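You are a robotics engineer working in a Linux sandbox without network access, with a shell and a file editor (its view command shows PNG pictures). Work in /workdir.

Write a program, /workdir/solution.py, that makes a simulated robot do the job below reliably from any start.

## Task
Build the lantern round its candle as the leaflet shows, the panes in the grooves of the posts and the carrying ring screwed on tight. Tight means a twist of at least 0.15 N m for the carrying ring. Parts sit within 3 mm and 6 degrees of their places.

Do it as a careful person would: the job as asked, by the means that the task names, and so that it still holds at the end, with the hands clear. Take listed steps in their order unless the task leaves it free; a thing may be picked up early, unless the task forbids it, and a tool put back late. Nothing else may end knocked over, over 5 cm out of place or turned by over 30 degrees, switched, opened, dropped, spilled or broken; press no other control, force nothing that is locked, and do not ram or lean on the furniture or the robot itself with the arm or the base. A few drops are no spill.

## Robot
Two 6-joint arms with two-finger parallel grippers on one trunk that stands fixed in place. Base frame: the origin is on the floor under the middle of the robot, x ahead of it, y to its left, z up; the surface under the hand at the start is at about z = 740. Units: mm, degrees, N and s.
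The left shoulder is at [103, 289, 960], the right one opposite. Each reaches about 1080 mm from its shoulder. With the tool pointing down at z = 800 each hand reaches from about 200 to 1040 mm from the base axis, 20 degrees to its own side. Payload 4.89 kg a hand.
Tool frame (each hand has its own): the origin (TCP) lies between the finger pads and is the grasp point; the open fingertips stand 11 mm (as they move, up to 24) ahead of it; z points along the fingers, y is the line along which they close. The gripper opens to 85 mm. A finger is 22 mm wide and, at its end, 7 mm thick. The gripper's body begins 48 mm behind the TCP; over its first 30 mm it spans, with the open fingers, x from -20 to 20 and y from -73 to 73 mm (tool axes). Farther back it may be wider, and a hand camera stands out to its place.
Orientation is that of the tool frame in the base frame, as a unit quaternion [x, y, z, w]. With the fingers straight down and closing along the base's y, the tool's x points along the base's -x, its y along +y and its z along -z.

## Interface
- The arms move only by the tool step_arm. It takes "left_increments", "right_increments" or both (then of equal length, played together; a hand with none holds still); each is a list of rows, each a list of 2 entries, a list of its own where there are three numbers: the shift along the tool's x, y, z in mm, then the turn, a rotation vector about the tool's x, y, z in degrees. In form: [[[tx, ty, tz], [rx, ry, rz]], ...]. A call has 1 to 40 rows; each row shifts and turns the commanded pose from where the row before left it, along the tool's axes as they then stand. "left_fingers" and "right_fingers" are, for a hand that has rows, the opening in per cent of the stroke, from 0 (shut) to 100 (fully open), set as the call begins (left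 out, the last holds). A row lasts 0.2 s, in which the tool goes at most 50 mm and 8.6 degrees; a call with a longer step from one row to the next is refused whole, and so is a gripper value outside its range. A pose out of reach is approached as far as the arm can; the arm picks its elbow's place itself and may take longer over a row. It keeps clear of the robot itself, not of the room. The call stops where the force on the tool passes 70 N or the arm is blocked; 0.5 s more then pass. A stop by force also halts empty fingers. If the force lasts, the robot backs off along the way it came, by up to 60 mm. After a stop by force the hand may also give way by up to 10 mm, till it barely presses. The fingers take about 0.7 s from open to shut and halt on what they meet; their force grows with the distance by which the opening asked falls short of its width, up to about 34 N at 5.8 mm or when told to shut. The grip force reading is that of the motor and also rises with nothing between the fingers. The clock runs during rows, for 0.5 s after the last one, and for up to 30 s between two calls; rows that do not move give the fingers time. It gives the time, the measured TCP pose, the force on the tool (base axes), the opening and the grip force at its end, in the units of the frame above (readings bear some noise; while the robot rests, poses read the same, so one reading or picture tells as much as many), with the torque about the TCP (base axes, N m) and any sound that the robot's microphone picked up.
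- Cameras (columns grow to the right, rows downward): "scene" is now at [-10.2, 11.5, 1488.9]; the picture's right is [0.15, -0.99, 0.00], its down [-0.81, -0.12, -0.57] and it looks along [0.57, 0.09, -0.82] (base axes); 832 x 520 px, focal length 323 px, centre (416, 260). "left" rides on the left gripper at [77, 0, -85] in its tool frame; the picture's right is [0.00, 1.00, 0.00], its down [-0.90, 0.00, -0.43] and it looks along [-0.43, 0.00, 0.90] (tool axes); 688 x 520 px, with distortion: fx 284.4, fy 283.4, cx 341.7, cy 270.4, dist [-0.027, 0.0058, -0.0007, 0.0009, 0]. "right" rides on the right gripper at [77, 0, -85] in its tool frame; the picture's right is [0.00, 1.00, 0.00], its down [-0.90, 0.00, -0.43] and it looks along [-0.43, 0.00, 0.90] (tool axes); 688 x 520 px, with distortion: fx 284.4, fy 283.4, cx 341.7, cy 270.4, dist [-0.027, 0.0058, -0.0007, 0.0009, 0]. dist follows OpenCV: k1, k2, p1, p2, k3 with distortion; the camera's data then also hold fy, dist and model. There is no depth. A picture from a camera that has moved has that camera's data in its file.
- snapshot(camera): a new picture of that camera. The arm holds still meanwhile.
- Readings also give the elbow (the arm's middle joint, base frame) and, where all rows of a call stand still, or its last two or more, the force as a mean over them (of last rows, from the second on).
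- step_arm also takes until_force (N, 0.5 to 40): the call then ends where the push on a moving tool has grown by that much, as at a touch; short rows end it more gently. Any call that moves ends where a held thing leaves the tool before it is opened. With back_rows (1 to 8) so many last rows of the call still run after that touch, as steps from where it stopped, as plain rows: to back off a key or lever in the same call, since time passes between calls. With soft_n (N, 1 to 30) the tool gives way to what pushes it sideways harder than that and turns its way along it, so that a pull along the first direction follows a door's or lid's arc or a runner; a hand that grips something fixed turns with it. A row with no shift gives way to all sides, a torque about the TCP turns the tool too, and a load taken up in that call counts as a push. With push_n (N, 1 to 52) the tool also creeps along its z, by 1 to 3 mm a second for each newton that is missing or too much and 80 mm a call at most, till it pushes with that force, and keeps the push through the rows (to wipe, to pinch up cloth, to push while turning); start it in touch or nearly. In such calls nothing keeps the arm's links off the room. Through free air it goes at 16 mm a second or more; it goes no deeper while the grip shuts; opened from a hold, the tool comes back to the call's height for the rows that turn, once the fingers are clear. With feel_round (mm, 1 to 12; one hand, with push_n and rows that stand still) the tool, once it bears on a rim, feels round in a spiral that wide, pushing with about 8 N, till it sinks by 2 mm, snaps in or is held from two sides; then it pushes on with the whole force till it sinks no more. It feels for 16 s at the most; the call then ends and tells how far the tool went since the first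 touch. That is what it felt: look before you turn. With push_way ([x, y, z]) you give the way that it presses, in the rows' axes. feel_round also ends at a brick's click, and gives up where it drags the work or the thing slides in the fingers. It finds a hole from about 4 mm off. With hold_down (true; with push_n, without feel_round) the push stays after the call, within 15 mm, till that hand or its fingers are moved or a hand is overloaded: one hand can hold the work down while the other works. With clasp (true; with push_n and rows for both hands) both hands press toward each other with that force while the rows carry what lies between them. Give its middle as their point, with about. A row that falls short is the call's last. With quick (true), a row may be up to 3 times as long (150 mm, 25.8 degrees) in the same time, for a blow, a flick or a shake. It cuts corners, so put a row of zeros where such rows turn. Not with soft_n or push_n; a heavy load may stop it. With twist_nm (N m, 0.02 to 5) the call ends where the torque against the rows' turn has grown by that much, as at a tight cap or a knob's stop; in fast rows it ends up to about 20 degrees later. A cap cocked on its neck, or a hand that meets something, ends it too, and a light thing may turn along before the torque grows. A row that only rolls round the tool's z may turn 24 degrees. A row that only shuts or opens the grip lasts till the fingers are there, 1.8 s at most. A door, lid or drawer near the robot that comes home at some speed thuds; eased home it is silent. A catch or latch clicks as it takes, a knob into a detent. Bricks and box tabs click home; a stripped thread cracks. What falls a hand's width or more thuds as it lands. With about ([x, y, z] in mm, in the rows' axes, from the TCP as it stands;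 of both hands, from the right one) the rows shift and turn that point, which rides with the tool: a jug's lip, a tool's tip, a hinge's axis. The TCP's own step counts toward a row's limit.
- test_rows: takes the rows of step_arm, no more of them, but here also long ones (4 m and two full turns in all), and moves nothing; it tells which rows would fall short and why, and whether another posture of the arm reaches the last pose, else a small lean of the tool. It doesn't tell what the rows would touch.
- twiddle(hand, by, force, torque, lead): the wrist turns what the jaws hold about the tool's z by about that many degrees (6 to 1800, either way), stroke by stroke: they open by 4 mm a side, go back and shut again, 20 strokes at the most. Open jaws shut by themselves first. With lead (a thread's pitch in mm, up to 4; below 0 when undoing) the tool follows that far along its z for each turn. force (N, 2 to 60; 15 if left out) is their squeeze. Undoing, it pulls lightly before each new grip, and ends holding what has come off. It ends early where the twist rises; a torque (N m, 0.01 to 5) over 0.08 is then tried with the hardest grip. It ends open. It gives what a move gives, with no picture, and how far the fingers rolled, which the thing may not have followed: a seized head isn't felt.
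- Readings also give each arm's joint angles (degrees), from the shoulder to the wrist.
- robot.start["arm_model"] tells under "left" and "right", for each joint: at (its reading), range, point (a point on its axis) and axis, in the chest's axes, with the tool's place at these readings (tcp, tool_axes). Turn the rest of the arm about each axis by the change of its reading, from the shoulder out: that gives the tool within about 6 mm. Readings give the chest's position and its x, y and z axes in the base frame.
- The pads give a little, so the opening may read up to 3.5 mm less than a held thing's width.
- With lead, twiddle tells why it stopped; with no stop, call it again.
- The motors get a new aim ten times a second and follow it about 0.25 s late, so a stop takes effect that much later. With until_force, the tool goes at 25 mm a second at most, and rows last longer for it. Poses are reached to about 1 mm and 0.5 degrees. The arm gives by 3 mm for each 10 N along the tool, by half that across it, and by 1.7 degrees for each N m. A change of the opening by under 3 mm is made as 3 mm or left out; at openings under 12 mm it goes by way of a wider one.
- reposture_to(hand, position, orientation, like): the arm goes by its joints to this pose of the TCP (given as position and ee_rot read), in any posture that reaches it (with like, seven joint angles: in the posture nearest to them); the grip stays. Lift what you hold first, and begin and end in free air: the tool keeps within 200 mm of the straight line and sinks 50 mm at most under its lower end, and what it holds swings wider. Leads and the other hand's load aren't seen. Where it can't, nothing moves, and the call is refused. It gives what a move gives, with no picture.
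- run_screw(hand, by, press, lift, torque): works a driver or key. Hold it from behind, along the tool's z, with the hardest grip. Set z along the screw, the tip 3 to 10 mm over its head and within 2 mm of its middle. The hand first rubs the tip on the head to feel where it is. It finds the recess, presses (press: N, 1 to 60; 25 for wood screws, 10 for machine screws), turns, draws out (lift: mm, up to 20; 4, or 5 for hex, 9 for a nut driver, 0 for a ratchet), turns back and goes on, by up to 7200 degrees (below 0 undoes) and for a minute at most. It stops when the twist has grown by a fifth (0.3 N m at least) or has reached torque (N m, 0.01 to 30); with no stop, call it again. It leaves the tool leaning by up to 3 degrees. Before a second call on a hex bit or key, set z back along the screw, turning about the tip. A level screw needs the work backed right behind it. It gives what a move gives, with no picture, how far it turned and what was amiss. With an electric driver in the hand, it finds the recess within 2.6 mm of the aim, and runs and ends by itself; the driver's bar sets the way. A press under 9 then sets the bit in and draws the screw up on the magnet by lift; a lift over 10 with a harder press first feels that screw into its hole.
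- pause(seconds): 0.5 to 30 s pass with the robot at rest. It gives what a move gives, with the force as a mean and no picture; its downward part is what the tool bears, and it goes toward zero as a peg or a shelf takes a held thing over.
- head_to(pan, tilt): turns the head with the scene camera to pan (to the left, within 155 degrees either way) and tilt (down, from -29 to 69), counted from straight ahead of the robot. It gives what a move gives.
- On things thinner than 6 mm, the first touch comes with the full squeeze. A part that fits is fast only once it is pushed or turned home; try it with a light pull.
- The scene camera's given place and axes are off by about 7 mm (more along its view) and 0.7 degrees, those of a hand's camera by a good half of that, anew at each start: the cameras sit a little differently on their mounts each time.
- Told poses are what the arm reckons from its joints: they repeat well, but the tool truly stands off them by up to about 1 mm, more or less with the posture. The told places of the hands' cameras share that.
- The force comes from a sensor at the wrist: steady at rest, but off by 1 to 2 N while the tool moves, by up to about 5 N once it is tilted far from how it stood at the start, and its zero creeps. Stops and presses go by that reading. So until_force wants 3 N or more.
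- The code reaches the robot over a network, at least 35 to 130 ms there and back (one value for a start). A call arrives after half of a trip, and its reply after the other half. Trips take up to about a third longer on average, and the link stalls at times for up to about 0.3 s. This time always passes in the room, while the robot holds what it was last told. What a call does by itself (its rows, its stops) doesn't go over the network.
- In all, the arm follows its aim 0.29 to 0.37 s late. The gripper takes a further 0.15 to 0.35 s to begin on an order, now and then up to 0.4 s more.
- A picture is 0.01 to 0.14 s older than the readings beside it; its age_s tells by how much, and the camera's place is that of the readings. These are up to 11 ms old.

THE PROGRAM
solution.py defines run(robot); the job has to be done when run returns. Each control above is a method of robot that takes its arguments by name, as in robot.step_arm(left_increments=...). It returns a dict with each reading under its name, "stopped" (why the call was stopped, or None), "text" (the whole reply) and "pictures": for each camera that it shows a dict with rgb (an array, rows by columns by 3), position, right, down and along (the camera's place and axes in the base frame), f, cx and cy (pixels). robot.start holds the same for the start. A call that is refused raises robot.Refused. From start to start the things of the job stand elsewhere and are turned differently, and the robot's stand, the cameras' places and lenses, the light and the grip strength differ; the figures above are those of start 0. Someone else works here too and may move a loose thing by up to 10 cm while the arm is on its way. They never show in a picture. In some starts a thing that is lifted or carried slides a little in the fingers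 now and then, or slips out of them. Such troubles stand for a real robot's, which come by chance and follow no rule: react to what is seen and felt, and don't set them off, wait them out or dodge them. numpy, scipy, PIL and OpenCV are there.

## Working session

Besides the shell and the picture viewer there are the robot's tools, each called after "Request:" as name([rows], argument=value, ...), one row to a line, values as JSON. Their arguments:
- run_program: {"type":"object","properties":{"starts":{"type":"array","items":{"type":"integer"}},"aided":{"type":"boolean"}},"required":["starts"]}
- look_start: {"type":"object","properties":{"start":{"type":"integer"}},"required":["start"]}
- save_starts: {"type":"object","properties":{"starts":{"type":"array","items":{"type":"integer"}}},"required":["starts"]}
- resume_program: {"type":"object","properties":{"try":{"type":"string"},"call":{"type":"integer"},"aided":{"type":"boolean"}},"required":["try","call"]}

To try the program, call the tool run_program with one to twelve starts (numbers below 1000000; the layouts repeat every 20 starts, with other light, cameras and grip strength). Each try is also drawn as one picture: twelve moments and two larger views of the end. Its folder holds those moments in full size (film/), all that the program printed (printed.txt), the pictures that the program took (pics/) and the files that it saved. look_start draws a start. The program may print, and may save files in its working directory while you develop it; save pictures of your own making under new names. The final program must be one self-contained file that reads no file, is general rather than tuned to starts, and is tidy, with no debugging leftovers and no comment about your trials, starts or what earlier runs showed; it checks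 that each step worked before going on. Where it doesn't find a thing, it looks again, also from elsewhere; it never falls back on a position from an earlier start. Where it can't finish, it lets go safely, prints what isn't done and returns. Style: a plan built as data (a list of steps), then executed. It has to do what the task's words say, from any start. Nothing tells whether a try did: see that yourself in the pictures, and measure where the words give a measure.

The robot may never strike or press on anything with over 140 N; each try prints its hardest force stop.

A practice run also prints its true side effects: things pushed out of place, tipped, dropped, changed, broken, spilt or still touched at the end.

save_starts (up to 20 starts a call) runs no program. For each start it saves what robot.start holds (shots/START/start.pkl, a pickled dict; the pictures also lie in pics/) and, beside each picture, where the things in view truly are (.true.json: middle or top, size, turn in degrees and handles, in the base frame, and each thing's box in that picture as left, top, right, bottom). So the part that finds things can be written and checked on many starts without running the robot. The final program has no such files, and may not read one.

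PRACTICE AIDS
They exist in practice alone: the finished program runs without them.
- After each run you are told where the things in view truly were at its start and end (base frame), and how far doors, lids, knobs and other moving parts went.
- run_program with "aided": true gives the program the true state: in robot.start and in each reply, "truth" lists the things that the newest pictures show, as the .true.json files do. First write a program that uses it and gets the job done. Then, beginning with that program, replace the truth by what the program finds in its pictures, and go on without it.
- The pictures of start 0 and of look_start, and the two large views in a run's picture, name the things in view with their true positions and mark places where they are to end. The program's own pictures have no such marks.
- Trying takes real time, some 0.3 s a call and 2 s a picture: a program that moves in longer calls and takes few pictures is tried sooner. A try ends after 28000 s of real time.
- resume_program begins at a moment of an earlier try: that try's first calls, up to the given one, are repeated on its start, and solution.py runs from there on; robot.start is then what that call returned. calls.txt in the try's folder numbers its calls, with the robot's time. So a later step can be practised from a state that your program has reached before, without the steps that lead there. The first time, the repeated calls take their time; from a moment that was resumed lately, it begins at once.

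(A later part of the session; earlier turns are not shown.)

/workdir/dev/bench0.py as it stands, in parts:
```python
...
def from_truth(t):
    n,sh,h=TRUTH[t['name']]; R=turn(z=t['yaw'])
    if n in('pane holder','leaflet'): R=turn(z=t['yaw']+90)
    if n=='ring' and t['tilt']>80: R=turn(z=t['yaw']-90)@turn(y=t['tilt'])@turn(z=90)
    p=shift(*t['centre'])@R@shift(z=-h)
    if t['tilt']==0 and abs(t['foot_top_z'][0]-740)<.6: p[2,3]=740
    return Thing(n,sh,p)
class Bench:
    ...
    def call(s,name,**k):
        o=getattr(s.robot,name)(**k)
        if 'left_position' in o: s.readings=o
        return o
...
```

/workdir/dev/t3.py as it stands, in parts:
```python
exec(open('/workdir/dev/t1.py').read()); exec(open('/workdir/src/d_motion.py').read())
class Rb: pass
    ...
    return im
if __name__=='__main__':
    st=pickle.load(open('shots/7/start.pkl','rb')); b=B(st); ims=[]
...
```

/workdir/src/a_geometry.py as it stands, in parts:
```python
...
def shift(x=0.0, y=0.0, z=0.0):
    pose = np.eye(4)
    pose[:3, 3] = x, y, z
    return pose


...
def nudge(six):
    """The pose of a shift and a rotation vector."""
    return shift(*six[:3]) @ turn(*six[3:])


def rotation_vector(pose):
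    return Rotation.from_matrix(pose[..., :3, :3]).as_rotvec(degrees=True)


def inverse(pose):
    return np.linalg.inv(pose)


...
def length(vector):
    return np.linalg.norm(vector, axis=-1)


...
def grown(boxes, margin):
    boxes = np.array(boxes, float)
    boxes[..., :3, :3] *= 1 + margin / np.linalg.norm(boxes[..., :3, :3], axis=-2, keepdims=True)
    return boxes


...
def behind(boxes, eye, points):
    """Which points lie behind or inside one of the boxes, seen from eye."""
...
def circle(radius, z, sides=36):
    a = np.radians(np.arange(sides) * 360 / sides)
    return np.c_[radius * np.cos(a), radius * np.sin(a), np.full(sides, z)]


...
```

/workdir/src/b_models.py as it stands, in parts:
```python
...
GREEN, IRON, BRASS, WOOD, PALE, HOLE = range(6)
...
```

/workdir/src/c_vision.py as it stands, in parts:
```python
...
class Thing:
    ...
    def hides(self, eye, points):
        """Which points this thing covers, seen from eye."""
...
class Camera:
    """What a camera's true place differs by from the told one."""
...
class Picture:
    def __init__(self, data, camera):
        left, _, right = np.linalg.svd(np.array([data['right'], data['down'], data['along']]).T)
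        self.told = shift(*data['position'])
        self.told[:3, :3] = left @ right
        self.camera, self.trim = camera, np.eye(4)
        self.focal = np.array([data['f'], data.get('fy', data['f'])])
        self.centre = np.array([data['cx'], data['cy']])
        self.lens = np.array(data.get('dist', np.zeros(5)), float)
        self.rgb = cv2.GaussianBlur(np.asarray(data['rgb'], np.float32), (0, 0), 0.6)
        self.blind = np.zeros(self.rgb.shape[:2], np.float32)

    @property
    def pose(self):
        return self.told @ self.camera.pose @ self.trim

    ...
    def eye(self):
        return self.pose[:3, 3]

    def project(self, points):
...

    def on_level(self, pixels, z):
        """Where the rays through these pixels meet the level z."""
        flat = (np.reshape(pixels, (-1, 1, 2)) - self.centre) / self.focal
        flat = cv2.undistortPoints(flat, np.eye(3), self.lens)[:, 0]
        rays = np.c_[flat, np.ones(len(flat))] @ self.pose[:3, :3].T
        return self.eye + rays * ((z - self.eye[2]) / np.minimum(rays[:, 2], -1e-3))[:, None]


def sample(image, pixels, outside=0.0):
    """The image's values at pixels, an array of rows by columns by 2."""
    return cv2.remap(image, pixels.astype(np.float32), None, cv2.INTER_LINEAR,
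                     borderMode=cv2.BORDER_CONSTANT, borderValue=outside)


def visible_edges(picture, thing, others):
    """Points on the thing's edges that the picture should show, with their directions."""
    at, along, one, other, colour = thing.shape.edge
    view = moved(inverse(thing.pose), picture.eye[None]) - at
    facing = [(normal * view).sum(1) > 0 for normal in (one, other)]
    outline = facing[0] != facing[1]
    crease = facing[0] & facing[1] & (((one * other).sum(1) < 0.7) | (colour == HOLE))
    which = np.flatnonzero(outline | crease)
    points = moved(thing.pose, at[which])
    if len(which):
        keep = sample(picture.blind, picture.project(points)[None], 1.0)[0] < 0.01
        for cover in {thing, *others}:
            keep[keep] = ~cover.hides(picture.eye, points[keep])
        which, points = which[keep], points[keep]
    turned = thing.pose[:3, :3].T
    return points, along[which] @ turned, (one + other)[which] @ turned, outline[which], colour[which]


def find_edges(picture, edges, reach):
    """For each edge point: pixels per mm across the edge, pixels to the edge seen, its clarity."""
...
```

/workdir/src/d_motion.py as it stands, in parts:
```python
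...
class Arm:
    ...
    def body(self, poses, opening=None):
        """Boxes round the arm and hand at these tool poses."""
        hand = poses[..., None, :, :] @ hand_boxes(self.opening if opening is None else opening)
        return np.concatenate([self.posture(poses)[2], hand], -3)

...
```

```bash
cd /workdir; ls runs | tail -2; cat runs/016*/printed.txt
```

```text
016_start2
016_start3
left base 0 0 [-0.18 -0.3   0.23] [0.   0.11 0.  ] 0.04 12.0
left base 1 0 [-0.18  0.9  -0.37] [0.   0.   0.16] 0.03 15.9
left base 2 0 [-0.61  0.6  -0.53] [ 0.23 -0.08 -0.06] 0.03 18.2
left base 3 0 [-0.56 -0.5   0.11] [-0.14 -0.17 -0.07] 0.04 22.1
left base 4 0 [ 0.09 -0.4  -0.7 ] [-0.26 -0.1  -0.02] 0.03 26.2
left base 5 0 [ 0.22 -0.4  -0.47] [-0.  0. -0.] 0.03 28.6
left base 6 0 [ 0.61 -0.3  -0.34] [ 0.01  0.11 -0.22] 0.03 31.5
left post holder 0 0 [-0.29  0.52 -0.04] [0.15 0.18 0.18] 0.08 39.6
no post holder 1
left post holder 2 0 [-1.02 -0.43 -0.11] [ 0.33 -0.03  0.03] 0.02 43.9
left post holder 3 0 [ 0.27 -0.2  -0.94] [-0.11 -0.12  0.2 ] 0.03 47.6
left pane holder 0 0 [-1.09  0.48 -0.04] [0.24 0.1  0.18] 0.04 53.8
left pane holder 1 0 [-1.27  0.43  0.42] [ 0.16 -0.15  0.28] 0.02 56.5
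left pane holder 2 0 [-0.57 -0.54 -0.48] [0.46 0.08 0.09] 0.02 60.2
left pane holder 3 0 [ 0.99 -0.46 -0.2 ] [-0.03  0.14  0.27] 0.03 63.9
right base 0 0 [-0.38  0.9  -0.77] [0.11 0.   0.11] 0.04 72.5
right base 1 0 [ 0.72  0.1  -0.47] [-0.24  0.08  0.  ] 0.03 76.5
right base 2 0 [-0.13  0.   -0.69] [ 0.   -0.16  0.  ] 0.03 78.9
right base 3 0 [-1.05  0.2  -0.77] [0.   0.09 0.  ] 0.03 82.9
right base 4 0 [-1.07 -0.9   0.08] [ 0.1  -0.1   0.06] 0.03 86.8
right base 5 0 [-0.68  0.5  -0.77] [-0.08  0.08  0.16] 0.02 89.0
right base 6 0 [-0.48 -0.7  -1.38] [-0.    0.22  0.04] 0.02 91.9
right candle 0 0 [ 1.08  0.51 -0.85] [-0.1   0.24  0.18] 0.05 99.0
right candle 1 0 [ 0.02  1.4  -0.86] [ 0.01 -0.08  0.17] 0.03 101.8
right candle 2 0 [-1.02  0.65  0.24] [0.04 0.15 0.04] 0.02 105.5
right candle 3 0 [-0.64 -0.72  0.05] [-0.03 -0.19  0.18] 0.03 109.2
right roof 0 0 [ 1.06 -0.51 -0.41] [-0.   0.   0.1] 0.04 115.3
right roof 1 0 [ 0.42 -0.24 -1.01] [0.21 0.11 0.37] 0.04 118.0
no roof 2
right roof 3 0 [-0.3   0.63  0.41] [-0.03 -0.19  0.18] 0.04 123.9
right hood 0 0 [0.32 0.18 0.05] [ 0.01 -0.16  0.43] 0.03 130.0
right hood 1 0 [-0.09  0.75 -0.51] [0.27 0.15 0.07] 0.02 132.6
no hood 2
right hood 3 0 [-0.31 -0.39  0.32] [ 0.02 -0.2   0.34] 0.02 138.6
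right ring 0 0 [ 1.04  0.56 -0.14] [0.16 0.01 0.02] 0.03 144.6
right ring 1 30 [ 0.08  1.37 -0.62] [0.35 0.15 0.31] 0.02 147.3
no ring 2
right ring 3 0 [-1.51 -1.53  0.22] [0.08 0.22 0.41] 0.03 153.2
right leaflet 0 0 [-0.38  0.29  0.5 ] [0.17 0.09 0.19] 0.02 157.3
right leaflet 1 0 [-0.4   1.11  1.02] [ 0.   -0.06  0.23] 0.02 159.6
(0.3, 0, 0) [-0.2 -1.2 -0.1] [ 0.23 -0.11 -0.23] [ 0.06 -0.68 -0.1 ]
(0.3, 0, 0) [ 0.6 -1.2  0.1] [ 0.23 -0.   -0.23] [ 0.6  -0.68  0.1 ]
(0.3, 0, 0) [ 0.3 -1.2  0.1] [ 0.23 -0.11 -0.23] [ 0.56 -0.68  0.1 ]
(0.3, 0, 0) [-0.  -1.2  0.1] [ 0.23 -0.11 -0.23] [ 0.26 -0.68  0.1 ]
(0.3, 0, 0) [ 0.7 -0.9 -0.1] [ 0.23 -0.   -0.23] [ 0.7  -0.38 -0.1 ]
(0.3, 0, 0) [ 0.3 -0.9  0. ] [ 0.23 -0.11 -0.23] [ 0.56 -0.38  0.  ]
(-0.3, 0, 0) [ 0.6 -0.9  0. ] [ 0.23 -0.11 -0.23] [ 0.86 -0.38  0.  ]
(-0.3, 0, 0) [-0.1 -1.   0.1] [ 0.23 -0.11 -0.23] [ 0.16 -0.48  0.1 ]
(-0.3, 0, 0) [ 0.2 -1.   0.1] [ 0.23 -0.11 -0.23] [ 0.46 -0.48  0.1 ]
(-0.3, 0, 0) [ 0.5 -1.   0.1] [ 0.23 -0.11 -0.23] [ 0.76 -0.48  0.1 ]
(-0.3, 0, 0) [ 0.8 -1.   0.1] [ 0.23 -0.11 -0.23] [ 1.06 -0.48  0.1 ]
(-0.3, 0, 0) [ 0.2 -1.2  0.2] [ 0.23 -0.11 -0.23] [ 0.46 -0.68  0.2 ]
(-0.3, 0, 0) [ 0.5 -1.2  0.1] [ 0.23 -0.11 -0.23] [ 0.76 -0.68  0.1 ]
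(-0.3, 0, 0) [ 0.8 -1.2  0.1] [ 0.23 -0.11 -0.23] [ 1.06 -0.68  0.1 ]
(0, 0.3, 0) [ 0.8 -1.5  0.1] [ 0.23 -0.11 -0.23] [ 1.06 -0.98  0.1 ]
(0, 0.3, 0) [ 0.8 -0.6  0.2] [ 0.11 -0.11 -0.23] [ 1.06 -0.34  0.2 ]
(0, 0.3, 0) [ 0.8 -0.9  0.1] [ 0.23 -0.11 -0.23] [ 1.06 -0.38  0.1 ]
(0, 0.3, 0) [ 0.8 -1.2  0.1] [ 0.23 -0.11 -0.23] [ 1.06 -0.68  0.1 ]
(0, 0.3, 0) [ 0.8 -0.7  0.1] [ 0.11 -0.11 -0.23] [ 1.06 -0.44  0.1 ]
(0, 0.3, 0) [ 0.7 -1.   0. ] [ 0.23 -0.11 -0.23] [ 0.96 -0.48  0.  ]
(0, -0.3, 0) [ 0.7 -0.7  0.1] [ 0.23 -0.11 -0.23] [ 0.96 -0.18  0.1 ]
(0, -0.3, 0) [ 0.7 -0.4  0. ] [ 0.23 -0.11 -0.23] [0.96 0.12 0.  ]
(0, -0.3, 0) [ 0.7 -1.   0. ] [ 0.23 -0.   -0.23] [ 0.7  -0.48  0.  ]
(0, -0.3, 0) [ 0.7 -0.6  0.1] [ 0.23 -0.11 -0.23] [ 0.96 -0.08  0.1 ]
(0, -0.3, 0) [ 0.7 -0.3  0.1] [ 0.23 -0.11 -0.23] [0.96 0.22 0.1 ]
(0, -0.3, 0) [ 0.7 -1.2  0.1] [ 0.23 -0.   -0.23] [ 0.7  -0.68  0.1 ]
(0, -0.3, 0) [ 0.7 -0.9  0.1] [ 0.23 -0.11 -0.23] [ 0.96 -0.38  0.1 ]
(0, -0.3, 0) [ 0.7 -0.6  0.1] [ 0.23 -0.11 -0.23] [ 0.96 -0.08  0.1 ]
(0, 0, -5) [ 0.4 -0.6  0.1] [ 0.23 -0.   -0.23] [ 0.4  -0.08  0.1 ]
(0, 0, -5) [ 0.7 -0.7 -0.3] [ 0.23 -0.   -0.23] [ 0.7  -0.18 -0.3 ]
(0, 0, 5) [ 0.8 -0.7  0.1] [ 0.23 -0.11 -0.23] [ 1.06 -0.18  0.1 ]
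(0, 0, -5) [-0.2 -0.7 -0.4] [ 0.23 -0.   -0.23] [-0.2  -0.18 -0.4 ]
left base 0 0 [-0.08  1.2   0.53] [0.   0.11 0.  ] 0.03 12.5
left base 1 0 [ 1.42 -0.3   0.73] [0.08 0.08 0.16] 0.03 16.3
left base 2 0 [ 0.85  0.5  -0.79] [0. 0. 0.] 0.03 18.5
left base 3 0 [-0.15  1.3  -0.18] [ 0.14 -0.02  0.07] 0.03 22.3
left base 4 0 [-1.   0.   1.2] [ 0.08 -0.16  0.31] 0.03 26.1
left base 5 0 [-1.18 -0.1   0.33] [ 0.16  0.   -0.  ] 0.03 28.5
no base 6
left post holder 0 0 [1.18 1.39 0.36] [-0.    0.    0.27] 0.07 36.0
left post holder 1 0 [ 0.59  1.94 -0.49] [-0.14 -0.01  0.05] 0.03 38.5
left post holder 2 0 [-0.35  0.73  1.28] [0.3  0.04 0.29] 0.02 42.1
left post holder 3 0 [-1.08 -1.29  1.  ] [ 0.04 -0.11  0.16] 0.02 45.7
left pane holder 0 0 [0.71 1.21 1.26] [0.32 0.03 0.18] 0.03 51.7
left pane holder 1 0 [ 0.83  1.53 -0.04] [ 0.1  -0.07  0.41] 0.02 54.2
left pane holder 2 0 [-0.06  0.96  1.08] [ 0.01 -0.13  0.15] 0.03 57.9
left pane holder 3 0 [-0.45 -1.51  1.21] [-0.16 -0.23  0.29] 0.02 61.4
right base 0 0 [-0.18  0.6   0.03] [ 0.11  0.   -0.  ] 0.03 71.3
right base 1 0 [ 0.42  0.4  -0.27] [-0.16  0.    0.16] 0.04 75.0
right base 2 0 [ 0.33  0.8  -0.49] [ 0.04 -0.08 -0.18] 0.02 77.2
right base 3 0 [-0.51  0.3  -0.17] [ 0.03 -0.02  0.11] 0.02 81.0
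right base 4 0 [-0.98 -0.1   0.03] [-0.02 -0.18 -0.08] 0.02 84.8
right base 5 0 [-0.18 -0.5  -0.27] [ 0.   -0.16  0.08] 0.03 87.0
right base 6 0 [ 0.24 -1.09  0.27] [-0.05 -0.15  0.25] 0.03 89.8
right candle 0 0 [0.63 0.13 0.05] [ 0.09 -0.07  0.1 ] 0.04 96.8
right candle 1 0 [-0.29  0.7  -0.6 ] [-0.12  0.12  0.21] 0.02 99.4
right candle 2 0 [-0.7   0.62  0.63] [ 0.27 -0.06  0.18] 0.03 103.0
right candle 3 0 [-0.37 -0.24 -0.33] [ 0.09 -0.04  0.06] 0.04 106.6
right roof 0 0 [ 0.81 -0.85  0.19] [-0.18  0.15  0.34] 0.02 112.6
right roof 1 0 [ 1.12  0.07 -1.33] [ 0.01 -0.08  0.17] 0.02 115.2
right roof 2 0 [ 0.38  1.46 -0.34] [-0.01  0.12  0.19] 0.08 119.4
right roof 3 0 [-0.99  0.8   0.7 ] [-0.01  0.12  0.34] 0.03 123.0
right hood 0 0 [ 1.68  1.13 -0.75] [0.32 0.03 0.18] 0.05 129.0
right hood 1 0 [ 0.4   2.14 -1.18] [0.21 0.22 0.2 ] 0.02 131.6
no hood 2
right hood 3 0 [-1.28 -1.37  0.54] [0.29 0.07 0.52] 0.03 137.4
right ring 0 0 [ 1.71  0.   -0.34] [0.24 0.1  0.34] 0.04 143.4
right ring 1 0 [ 0.69  1.08 -1.14] [ 0.16 -0.04  0.11] 0.02 146.0
no ring 2
right ring 3 0 [-1.56 -0.14  1.17] [ 0.13 -0.11  0.47] 0.03 151.8
right leaflet 0 0 [ 0.78 -0.07  0.53] [0.34 0.09 0.38] 0.02 155.7
right leaflet 1 0 [ 0.41 -0.    1.38] [ 0.42 -0.02  0.32] 0.02 157.9
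(0.3, 0, 0) [-0.1  0.1  0.4] [ 0.23  0.   -0.11] [-0.1   0.62  0.4 ]
(0.3, 0, 0) [-0.4  0.   0.4] [ 0.23  0.   -0.11] [-0.4   0.52  0.4 ]
(0.3, 0, 0) [-0.7  0.   0.4] [ 0.23  0.   -0.11] [-0.7   0.52  0.4 ]
(0.3, 0, 0) [-1.   0.   0.4] [ 0.23  0.   -0.11] [-1.    0.52  0.4 ]
(0.3, 0, 0) [-0.4  0.1  0.3] [ 0.23  0.   -0.11] [-0.4   0.62  0.3 ]
(0.3, 0, 0) [-0.7  0.1  0.3] [ 0.23  0.   -0.11] [-0.7   0.62  0.3 ]
(-0.3, 0, 0) [-0.4  0.1  0.3] [ 0.23  0.   -0.11] [-0.4   0.62  0.3 ]
(-0.3, 0, 0) [-0.1  0.1  0.3] [ 0.23  0.   -0.11] [-0.1   0.62  0.3 ]
(-0.3, 0, 0) [-0.7  0.1  0.3] [ 0.23  0.   -0.11] [-0.7   0.62  0.3 ]
(-0.3, 0, 0) [-0.4  0.1  0.3] [ 0.23  0.   -0.11] [-0.4   0.62  0.3 ]
(-0.3, 0, 0) [-0.1  0.1  0.3] [ 0.23  0.   -0.11] [-0.1   0.62  0.3 ]
(-0.3, 0, 0) [0.2 0.1 0.3] [ 0.23  0.   -0.11] [0.2  0.62 0.3 ]
(-0.3, 0, 0) [-0.4  0.2  0.3] [ 0.23  0.   -0.23] [-0.4   0.72  0.3 ]
(-0.3, 0, 0) [-0.1  0.2  0.3] [ 0.23  0.   -0.11] [-0.1   0.72  0.3 ]
(0, 0.3, 0) [-0.1 -0.1  0.3] [ 0.23  0.   -0.11] [-0.1   0.42  0.3 ]
(0, 0.3, 0) [0.  0.5 0.4] [ 0.23  0.   -0.11] [0.   1.02 0.4 ]
(0, 0.3, 0) [0.  0.2 0.4] [ 0.23  0.   -0.11] [0.   0.72 0.4 ]
(0, 0.3, 0) [ 0.  -0.1  0.4] [ 0.23  0.   -0.11] [0.   0.42 0.4 ]
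(0, 0.3, 0) [-0.1  0.8  0.4] [ 0.23  0.   -0.11] [-0.1   1.32  0.4 ]
(0, 0.3, 0) [-0.1  0.5  0.4] [ 0.23  0.   -0.23] [-0.1   1.02  0.4 ]
(0, -0.3, 0) [-0.1  0.8  0.4] [ 0.23  0.   -0.11] [-0.1   1.32  0.4 ]
(0, -0.3, 0) [-0.1  1.1  0.4] [ 0.23  0.   -0.11] [-0.1   1.62  0.4 ]
(0, -0.3, 0) [-0.1  0.1  0.3] [ 0.23  0.   -0.23] [-0.1   0.62  0.3 ]
(0, -0.3, 0) [0.  0.5 0.2] [ 0.23  0.   -0.11] [0.   1.02 0.2 ]
(0, -0.3, 0) [0.  0.8 0.3] [ 0.23  0.   -0.23] [0.   1.32 0.3 ]
(0, -0.3, 0) [-0.3 -0.1  0.5] [ 0.23  0.   -0.11] [-0.3   0.42  0.5 ]
(0, -0.3, 0) [-0.2  0.2  0.5] [ 0.23  0.   -0.11] [-0.2   0.72  0.5 ]
(0, -0.3, 0) [-0.2  0.5  0.5] [ 0.23  0.   -0.11] [-0.2   1.02  0.5 ]
(0, 0, -5) [-0.1  0.5  1.2] [ 0.23  0.   -0.11] [-0.1   1.02  1.2 ]
(0, 0, -5) [-0.1  0.7  0.8] [ 0.23  0.   -0.11] [-0.1   1.22  0.8 ]
(0, 0, 5) [0.  0.7 1. ] [ 0.11  0.   -0.11] [0.   0.96 1.  ]
(0, 0, -5) [-0.2  0.6  0.8] [ 0.23  0.   -0.23] [-0.2   1.12  0.8 ]
```

```bash
cd /workdir; python3 - <<'E'
s=open('src/c_vision.py').read()
s=s.replace("""    def __init__(self, data, camera):
        left,""","""    def __init__(self, data, camera, covers):
        left,""")
s=s.replace("self.camera, self.trim = camera, np.eye(4)","self.camera, self.covers, self.trim = camera, covers, np.eye(4)")
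s=s.replace("        self.blind = np.zeros(self.rgb.shape[:2], np.float32)\n","")
s=s.replace("""    def on_level(""","""    def shows(self, points):
        \"\"\"Which points are inside the picture and not behind the robot.\"\"\"
        pixels = self.project(points)
        inside = ((pixels > 6) & (pixels < np.array(self.rgb.shape[1::-1]) - 7)).all(1)
        inside[inside] = ~behind(self.covers, self.eye, points[inside])
        return inside

    def on_level(""")
s=s.replace("""    if len(which):
        keep = sample(picture.blind, picture.project(points)[None], 1.0)[0] < 0.01
        for cover in {thing, *others}:
            keep[keep] = ~cover.hides(picture.eye, points[keep])
        which, points = which[keep], points[keep]
""","""    keep = picture.shows(points)
    for cover in {thing, *others}:
        keep[keep] = ~cover.hides(picture.eye, points[keep])
    which, points = which[keep], points[keep]
""")
s+='''

class Freedom:
    """How far a thing (round a pivot), a camera or one picture may be off: three mm, three degrees."""

    def __init__(self, item, spread, pivot=None):
        self.item, self.pivot = item, pivot
        self.spread = np.resize(np.repeat(spread, 6 // len(spread)), 6).astype(float)
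        self.first = item.trim if isinstance(item, Picture) else item.pose

    def apply(self, six):
        if isinstance(self.item, Thing):
            self.item.pose = self.pivot @ nudge(six) @ inverse(self.pivot) @ self.first
        else:
            setattr(self.item, 'trim' if isinstance(self.item, Picture) else 'pose', self.first @ nudge(six))

    def slopes(self, picture, thing, points, across):
        """Pixels that each edge point moves across its edge for each of the six."""
        if self.item is thing:
            frame, sign = self.pivot, 1
        elif self.item in (picture, picture.camera):
            frame, sign = picture.pose, -1
        else:
            return np.zeros((len(points), 6))
        lever = np.radians(np.cross(points - frame[:3, 3], across))
        return sign * np.hstack([across @ frame[:3, :3], lever @ frame[:3, :3]])


def fit(pictures, things, freedoms, others=(), reach=3.0):
    """Moves what is free until the things' edges lie on those in the pictures."""
    spread = np.concatenate([freedom.spread for freedom in freedoms])
    found = np.zeros(len(spread))
    for stage in (reach, reach, 0.7 * reach, 0.5 * reach, 1.2, 1.0):
        rows = []
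        for picture, thing in itertools.product(pictures, things):
            edges = visible_edges(picture, thing, others)
            if len(edges[0]) > 5:
                across, offsets, clarity = find_edges(picture, edges, stage)
                slopes = np.hstack([freedom.slopes(picture, thing, edges[0], across) for freedom in freedoms])
                rows.append(np.c_[slopes, offsets, clarity * min(1, 100 / len(offsets))])
        if not rows:
            return
        rows = np.vstack(rows)
        slopes, offsets, trust = rows[:, :-2], rows[:, -2], rows[:, -1]
        step = np.zeros(len(spread))
        for _ in range(4):
            weight = trust / (1 + ((offsets - slopes @ step) / (0.7 * stage)) ** 2) ** 2 / (0.3 + 0.2 * stage) ** 2
            step = np.linalg.solve(slopes.T * weight @ slopes + np.diag(spread ** -2),
                                   slopes.T * weight @ offsets - found / spread ** 2)
        found += step
        for freedom, six in zip(freedoms, found.reshape(-1, 6)):
            freedom.apply(six)
'''
open('src/c_vision.py','w').write(s)
E
cat > dev/t1.py <<'E'
import pickle,sys,glob,time
exec(''.join(open(f'/workdir/src/{n}.py').read() for n in ('a_geometry','b_models','c_vision','d_motion')))
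exec(open('/workdir/dev/bench0.py').read())
ST=pickle.load(open('/workdir/shots/7/start.pkl','rb'))
class Rb: pass
class B:
    def __init__(s,last):
        s.robot=Rb(); s.robot.start=ST; s.readings=last; s.arms=[Arm(s,'left'),Arm(s,'right')]
def load(n,cams):
    p,last,truth=pickle.load(open(n.replace('.pkl','')+'.pkl','rb')); b=B(last)
    own=[a.name for a in b.arms if length(a.pose[:3,3]-p['position'])<130]; own=own[0] if own else 'scene'
    cov=np.vstack([grown(a.body(a.pose)[6:-1],2.5) if a.name==own else grown(a.body(a.pose),6) for a in b.arms])
    P=Picture(p,cams[own],cov); P.raw=p['rgb']; P.last=last; P.truth=truth; P.name=n.split('/')[-1].replace('.pkl',''); P.own=own; P.b=b
    return P
def overlay(P,things,s=3,crop=None,g=0.7,others=()):
    im=cv2.resize((255*(P.raw[...,::-1]/255.)**g).astype(np.uint8),None,fx=s,fy=s,interpolation=cv2.INTER_CUBIC)
    U=[]
    for t in things:
        e=visible_edges(P,t,[*things,*others])
        u=(P.project(e[0])+.5)*s-.5; U.append(u)
        for q,o in zip(u,e[3]): cv2.circle(im,(int(round(q[0])),int(round(q[1]))),1,(0,0,255) if o else (255,128,0),-1)
    if crop:
        U=np.vstack(U); c=(U.min(0)+U.max(0))/2 if len(U) else np.array(im.shape[1::-1])/2
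        im=cv2.getRectSubPix(im,crop,(float(round(c[0]))+.5*((crop[0]+1)%2),float(round(c[1]))+.5*((crop[1]+1)%2)))
    cv2.putText(im,P.name,(4,16),0,0.55,(0,255,255),1)
    return im
def grid(ims,cols,out='/workdir/tmp/a.png'):
    H=max(i.shape[0] for i in ims);W=max(i.shape[1] for i in ims)
    ims=[cv2.copyMakeBorder(i,0,H-i.shape[0],0,W-i.shape[1],0) for i in ims]
    while len(ims)%cols: ims.append(np.zeros_like(ims[0]))
    cv2.imwrite(out,np.vstack([np.hstack(ims[i:i+cols]) for i in range(0,len(ims),cols)]))
def six(p): return np.r_[p[:3,3],rotation_vector(p)]
def dataset(run):
    cams={k:Camera() for k in ('left','right','scene')}
    pics={f.split('/')[-1][:-4]:load(f,cams) for f in sorted(glob.glob(f'/workdir/runs/{run}/*.pkl'))}
    things=[from_truth(t) for t in pics['scene'].truth]
    return cams,pics,things
def resid(P,t,others=()):
    e=visible_edges(P,t,others); a,o,c=find_edges(P,e,1.5); return e,a,o,c
E
cat > dev/t4.py <<'E'
exec(open('/workdir/dev/t1.py').read())
for run in ('016_start2','016_start3'):
    cams,pics,things=dataset(run); base=[t for t in things if t.name=='base'][0]; p0=base.pose.copy()
    for h in ('left','right'):
        base.pose=p0.copy(); V=[p for n,p in pics.items() if n.startswith(h[0]+'_base')]; t=time.time()
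        for reach in (8,3): fit(V,[base],[Freedom(base,(5,5,5,.3,.3,3),base.pose),Freedom(cams[h],(6,1))]+[Freedom(p,(.4,.05)) for p in V],things,reach)
        print(run,h,six(cams[h].pose),six(inverse(p0)@base.pose),round(time.time()-t,2))
        for P in V:
            e,a,o,c=resid(P,base,things); ok=c>.5; m=ok&e[3]&(e[4]==IRON)
            print('   ',P.name,six(P.trim),len(o),ok.mean().round(2),'outline',np.median(o[m]).round(2),o[m].std().round(2),'hole',np.median(np.abs(o[ok&(e[4]==HOLE)])).round(2))
E
python3 dev/t4.py
```

```text
Traceback (most recent call last):
  File "/workdir/dev/t4.py", line 3, in <module>
    cams,pics,things=dataset(run); base=[t for t in things if t.name=='base'][0]; p0=base.pose.copy()
                                        ~~~~~~~~~~~~~~~~~~~~~~~~~~~~~~~~~~~~~^^^
IndexError: list index out of range
```

```bash
cd /workdir; python3 - <<'E'
s=open('dev/t1.py').read()
s=s.replace("things=[from_truth(t) for t in pics['scene'].truth]","things=[from_truth(t) for t in pickle.load(open(f'/workdir/shots/{int(run.split(\"start\")[1])%20}/start.pkl','rb')).get('truth') or json.load(open(f'/workdir/shots/{int(run.split(\"start\")[1])%20}/pics/000_scene.true.json'))['things']]").replace("import pickle,","import json,pickle,")
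open('dev/t1.py','w').write(s)
E
python3 dev/t4.py; python3 - <<'E'
exec(open('/workdir/dev/t1.py').read())
cams,pics,things=dataset('016_start2'); print([t['name'] for t in pics['scene'].truth])
c2,p2,t2=dataset('016_start3')
grid([overlay(pics['scene'],things,1.1),overlay(p2['scene'],t2,1.1)],2)
E
```

```text
016_start2 left [ 4.79  2.94  0.52 -0.    0.01  0.61] [-0.85  0.6   0.58 -0.1   0.08 -0.24] 1.43
    l_base0 [ 0.08  0.    0.06  0.   -0.    0.01] 590 1.0 outline -0.02 0.12 hole 0.32
    l_base1 [-0.03 -0.11  0.21  0.02  0.01 -0.01] 593 1.0 outline -0.0 0.16 hole 0.37
    l_base2 [-0.08 -0.   -0.09 -0.02 -0.01  0.01] 686 0.97 outline -0.0 0.83 hole 0.44
    l_base3 [ 0.1   0.42 -0.23  0.    0.01 -0.02] 666 0.97 outline 0.04 0.62 hole 0.5
    l_base4 [-0.02 -0.05 -0.17 -0.02  0.01 -0.  ] 685 0.97 outline -0.02 0.98 hole 0.41
    l_base5 [-0.03 -0.21  0.26  0.01 -0.02  0.02] 596 0.99 outline -0.02 0.14 hole 0.34
    l_base6 [ 0.   -0.03 -0.03  0.01 -0.   -0.  ] 593 0.98 outline -0.02 0.1 hole 0.36
016_start2 right [-4.59  3.61 -1.66 -0.54 -0.13 -0.19] [-0.24 -0.26  2.25 -0.08  0.05 -0.29] 1.28
    r_base0 [-0.04 -0.11  0.17  0.01 -0.    0.  ] 590 0.99 outline -0.01 0.13 hole 0.33
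    r_base1 [-0.08  0.09  0.25  0.01  0.   -0.  ] 589 1.0 outline 0.02 0.16 hole 0.49
    r_base2 [ 0.03 -0.16 -0.17 -0.02  0.    0.01] 686 0.98 outline -0.03 0.82 hole 0.51
    r_base3 [ 0.1   0.2  -0.16  0.01  0.01 -0.01] 667 0.95 outline 0.08 0.6 hole 0.65
    r_base4 [-0.01  0.21 -0.16 -0.02  0.01 -0.01] 686 0.97 outline 0.01 1.03 hole 0.59
    r_base5 [-0.   -0.11  0.17  0.   -0.01  0.02] 592 0.99 outline 0.0 0.17 hole 0.36
    r_base6 [-0.02 -0.1  -0.12  0.01 -0.01 -0.  ] 593 0.98 outline -0.0 0.13 hole 0.41
016_start3 left [-1.96  0.6   2.67 -0.12  0.56  0.19] [-0.29  0.94 -0.05 -0.1   0.09  0.01] 1.38
    l_base0 [-0.09  0.06  0.11  0.01 -0.01 -0.  ] 590 0.99 outline 0.01 0.14 hole 0.42
    l_base1 [ 0.04 -0.23  0.29  0.03  0.01  0.  ] 593 0.95 outline 0.03 0.14 hole 0.49
    l_base2 [-0.07 -0.07 -0.19 -0.02 -0.    0.01] 685 0.95 outline 0.04 0.77 hole 0.65
    l_base3 [ 0.05  0.35 -0.2   0.    0.   -0.01] 684 0.92 outline 0.08 1.26 hole 0.76
    l_base4 [-0.13  0.24 -0.18 -0.02  0.   -0.01] 685 0.94 outline 0.07 1.16 hole 0.84
    l_base5 [ 0.19 -0.34  0.18  0.   -0.01  0.02] 590 0.99 outline 0.02 0.16 hole 0.37
016_start3 right [-0.98  1.88 -2.27  0.05 -0.41  0.61] [-0.82 -0.13  2.38 -0.05  0.09 -0.22] 1.26
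    r_base0 [-0.04 -0.14  0.07  0.01 -0.   -0.01] 590 0.99 outline -0.01 0.1 hole 0.3
    r_base1 [-0.06 -0.01  0.37  0.01  0.01  0.  ] 594 0.99 outline 0.0 0.12 hole 0.44
    r_base2 [ 0.08 -0.08 -0.43 -0.02  0.01  0.  ] 685 0.96 outline -0.01 0.77 hole 0.45
    r_base3 [-0.08  0.4  -0.29  0.01  0.   -0.02] 684 0.98 outline 0.04 0.92 hole 0.66
    r_base4 [-0.01 -0.01  0.11 -0.01  0.01 -0.01] 685 0.98 outline 0.02 1.06 hole 0.67
    r_base5 [-0.1   0.06  0.07 -0.01 -0.02  0.01] 590 0.99 outline -0.01 0.14 hole 0.4
    r_base6 [ 0.21 -0.22  0.1   0.01 -0.    0.02] 593 0.98 outline 0.0 0.1 hole 0.48
['battery candle', 'corner post', 'corner post', 'corner post', 'corner post', 'framed pane', 'framed pane', 'framed pane', 'framed pane', 'lantern roof', 'vent hood', 'carrying ring']
```

View /workdir/tmp/a.png

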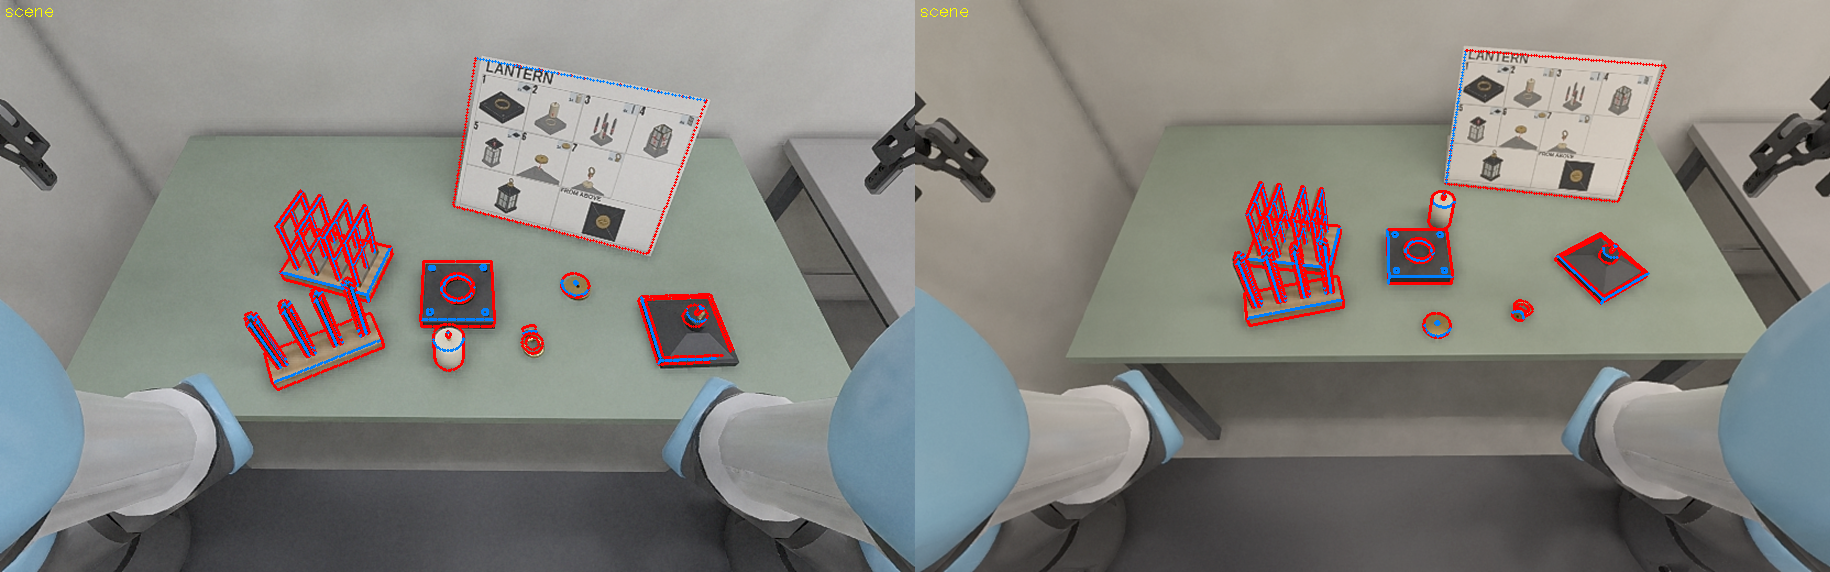

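```bash
cd /workdir; cat > dev/t5.py <<'E'
exec(open('/workdir/dev/t1.py').read())
def calibrated(run):
    cams,pics,things=dataset(run); base=[t for t in things if t.name=='base'][0]; p0=base.pose.copy()
    for h in ('left','right'):
        base.pose=p0.copy(); V=[p for n,p in pics.items() if n.startswith(h[0]+'_base')]
        for reach in (8,3): fit(V,[base],[Freedom(base,(5,5,.2,.3,.3,3),base.pose),Freedom(cams[h],(6,1))]+[Freedom(p,(.4,.05)) for p in V],things,reach)
    return cams,pics,things
def fitted(pics,things,n,pre,spread=(3,3,.3,.3,.3,3)):
    ts=[t for t in things if t.name in n]; V=[p for k,p in pics.items() if k.startswith(pre)]; p0=[t.pose.copy() for t in ts]
    for reach in (4,2): fit(V,ts,[Freedom(t,spread if t.name not in('post','pane') else (2,2,.5,3,3,2),shift(*t.pose[:3,3])) for t in ts]+[Freedom(p,(.5,.05)) for p in V],things,reach)
    for t,p in zip(ts,p0): print(t.name,six(inverse(p)@t.pose),[ (lambda r:(round((r[3]>.5).mean(),2),round(float(np.median(r[2][r[0][3]])),2),round(float(np.abs(r[2]).mean()),2)))(resid(P,t,things)) for P in V].__repr__().replace('np.float64','').replace('np.float32',''))
    return ts,V
if __name__=='__main__':
    cams,pics,things=calibrated('016_start2'); print({k:six(c.pose) for k,c in cams.items()})
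    ims=[overlay(pics['r_base2'],[t for t in things if t.name=='base'],3,(900,640),others=things)]
    for n,k in (('roof',1),):
        ts,V=fitted(pics,things,[n],'r_'+n); ims.append(overlay(V[k],ts,3,(900,640),others=things))
    ts,V=fitted(pics,things,['post','post holder'],'l_postholder'); ims.append(overlay(V[1],ts,2.5,(900,700),others=things))
    ts,V=fitted(pics,things,['pane','pane holder'],'l_paneholder'); ims.append(overlay(V[1],ts,2.5,(900,700),others=things))
    grid(ims,2)
    ims=[]
    for n in ('candle','hood','ring'):
        ts,V=fitted(pics,things,[n],'r_'+n,(3,3,.3,.3,.3,3) if n!='ring' else (3,3,1,3,3,3)); ims+=[overlay(v,ts,4,(460,520),others=things) for v in (V[1],V[-1])]
    grid(ims,3,'/workdir/tmp/b.png')
E
python3 dev/t5.py
```

```text
{'left': array([ 4.78,  2.64,  0.91, -0.01,  0.02,  0.61]), 'right': array([-4.63,  2.48, -0.16, -0.56, -0.13, -0.19]), 'scene': array([0., 0., 0., 0., 0., 0.])}
roof [1.31 0.7  0.94 0.16 0.   0.14] [((0.83), -0.05, 0.4), ((0.86), 0.0, 0.71), ((0.79), -0.03, 0.54)]
post [-0.66  0.93  0.04 -0.16  0.14 -0.01] [((0.95), -0.1, 0.31), ((0.99), -0.09, 0.44), ((0.99), 0.46, 0.74)]
post [-1.23  0.69  0.01 -0.05  0.15  0.71] [((0.92), -0.07, 0.51), ((0.99), -0.02, 0.32), ((0.98), 0.06, 0.5)]
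post [-0.48  0.56 -0.01 -0.08  0.27  0.22] [((0.89), -0.03, 0.58), ((0.98), -0.03, 0.56), ((0.97), -0.06, 0.32)]
post [-0.53  0.98  0.09 -0.09  0.22 -0.75] [((0.94), 0.02, 0.6), ((0.98), -0.09, 0.63), ((0.95), -0.06, 0.26)]
post holder [-1.32  0.94 -0.28  0.53  0.14 -0.12] [((1.0), 0.08, 0.22), ((0.99), -0.26, 0.3), ((0.95), -0.85, 0.66)]
pane [ 0.78  4.51 -0.13  2.47  0.1  -0.36] [((0.89), -0.09, 0.47), ((0.91), 0.14, 0.53), ((0.97), 0.08, 0.74), ((0.93), 0.1, 0.62)]
pane [ 0.29 -2.18 -0.12 -2.55  0.19 -0.42] [((0.96), -0.03, 0.7), ((0.84), 0.13, 0.48), ((0.95), 0.08, 0.71), ((0.95), 0.14, 0.81)]
pane [-0.52  3.99 -0.12  2.51  0.09 -0.37] [((0.98), -0.06, 0.6), ((0.95), 0.11, 0.73), ((0.88), 0.15, 0.48), ((0.85), 0.08, 0.71)]
pane [ 0.12 -2.04 -0.1  -2.35  0.11 -0.3 ] [((0.97), -0.06, 0.55), ((0.96), 0.06, 0.76), ((0.86), 0.09, 0.73), ((0.95), 0.14, 0.64)]
pane holder [-0.21  0.95 -0.08  0.14  0.34 -0.29] [((1.0), -0.03, 0.17), ((0.85), -0.31, 0.42), ((0.72), 0.31, 0.64), ((0.97), -0.41, 0.44)]
candle [-0.44 -0.46 -0.91 -0.04  0.08 -0.8 ] [((0.93), -0.13, 1527.73), ((0.76), 0.04, 0.86), ((0.69), 0.07, 180.44), ((0.79), 0.07, 0.97)]
hood [-0.71  0.65  1.52 -0.01 -0.02 -1.07] [((1.0), 0.01, 0.26), ((0.96), 0.08, 0.92), ((1.0), 0.1, 0.78)]
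ring [ 0.07 -0.27 -0.37 -1.58 -1.41 -3.55] [((0.91), 0.04, 0.93), ((0.81), -0.26, 13038.17), ((0.96), -0.39, 1.12)]
```

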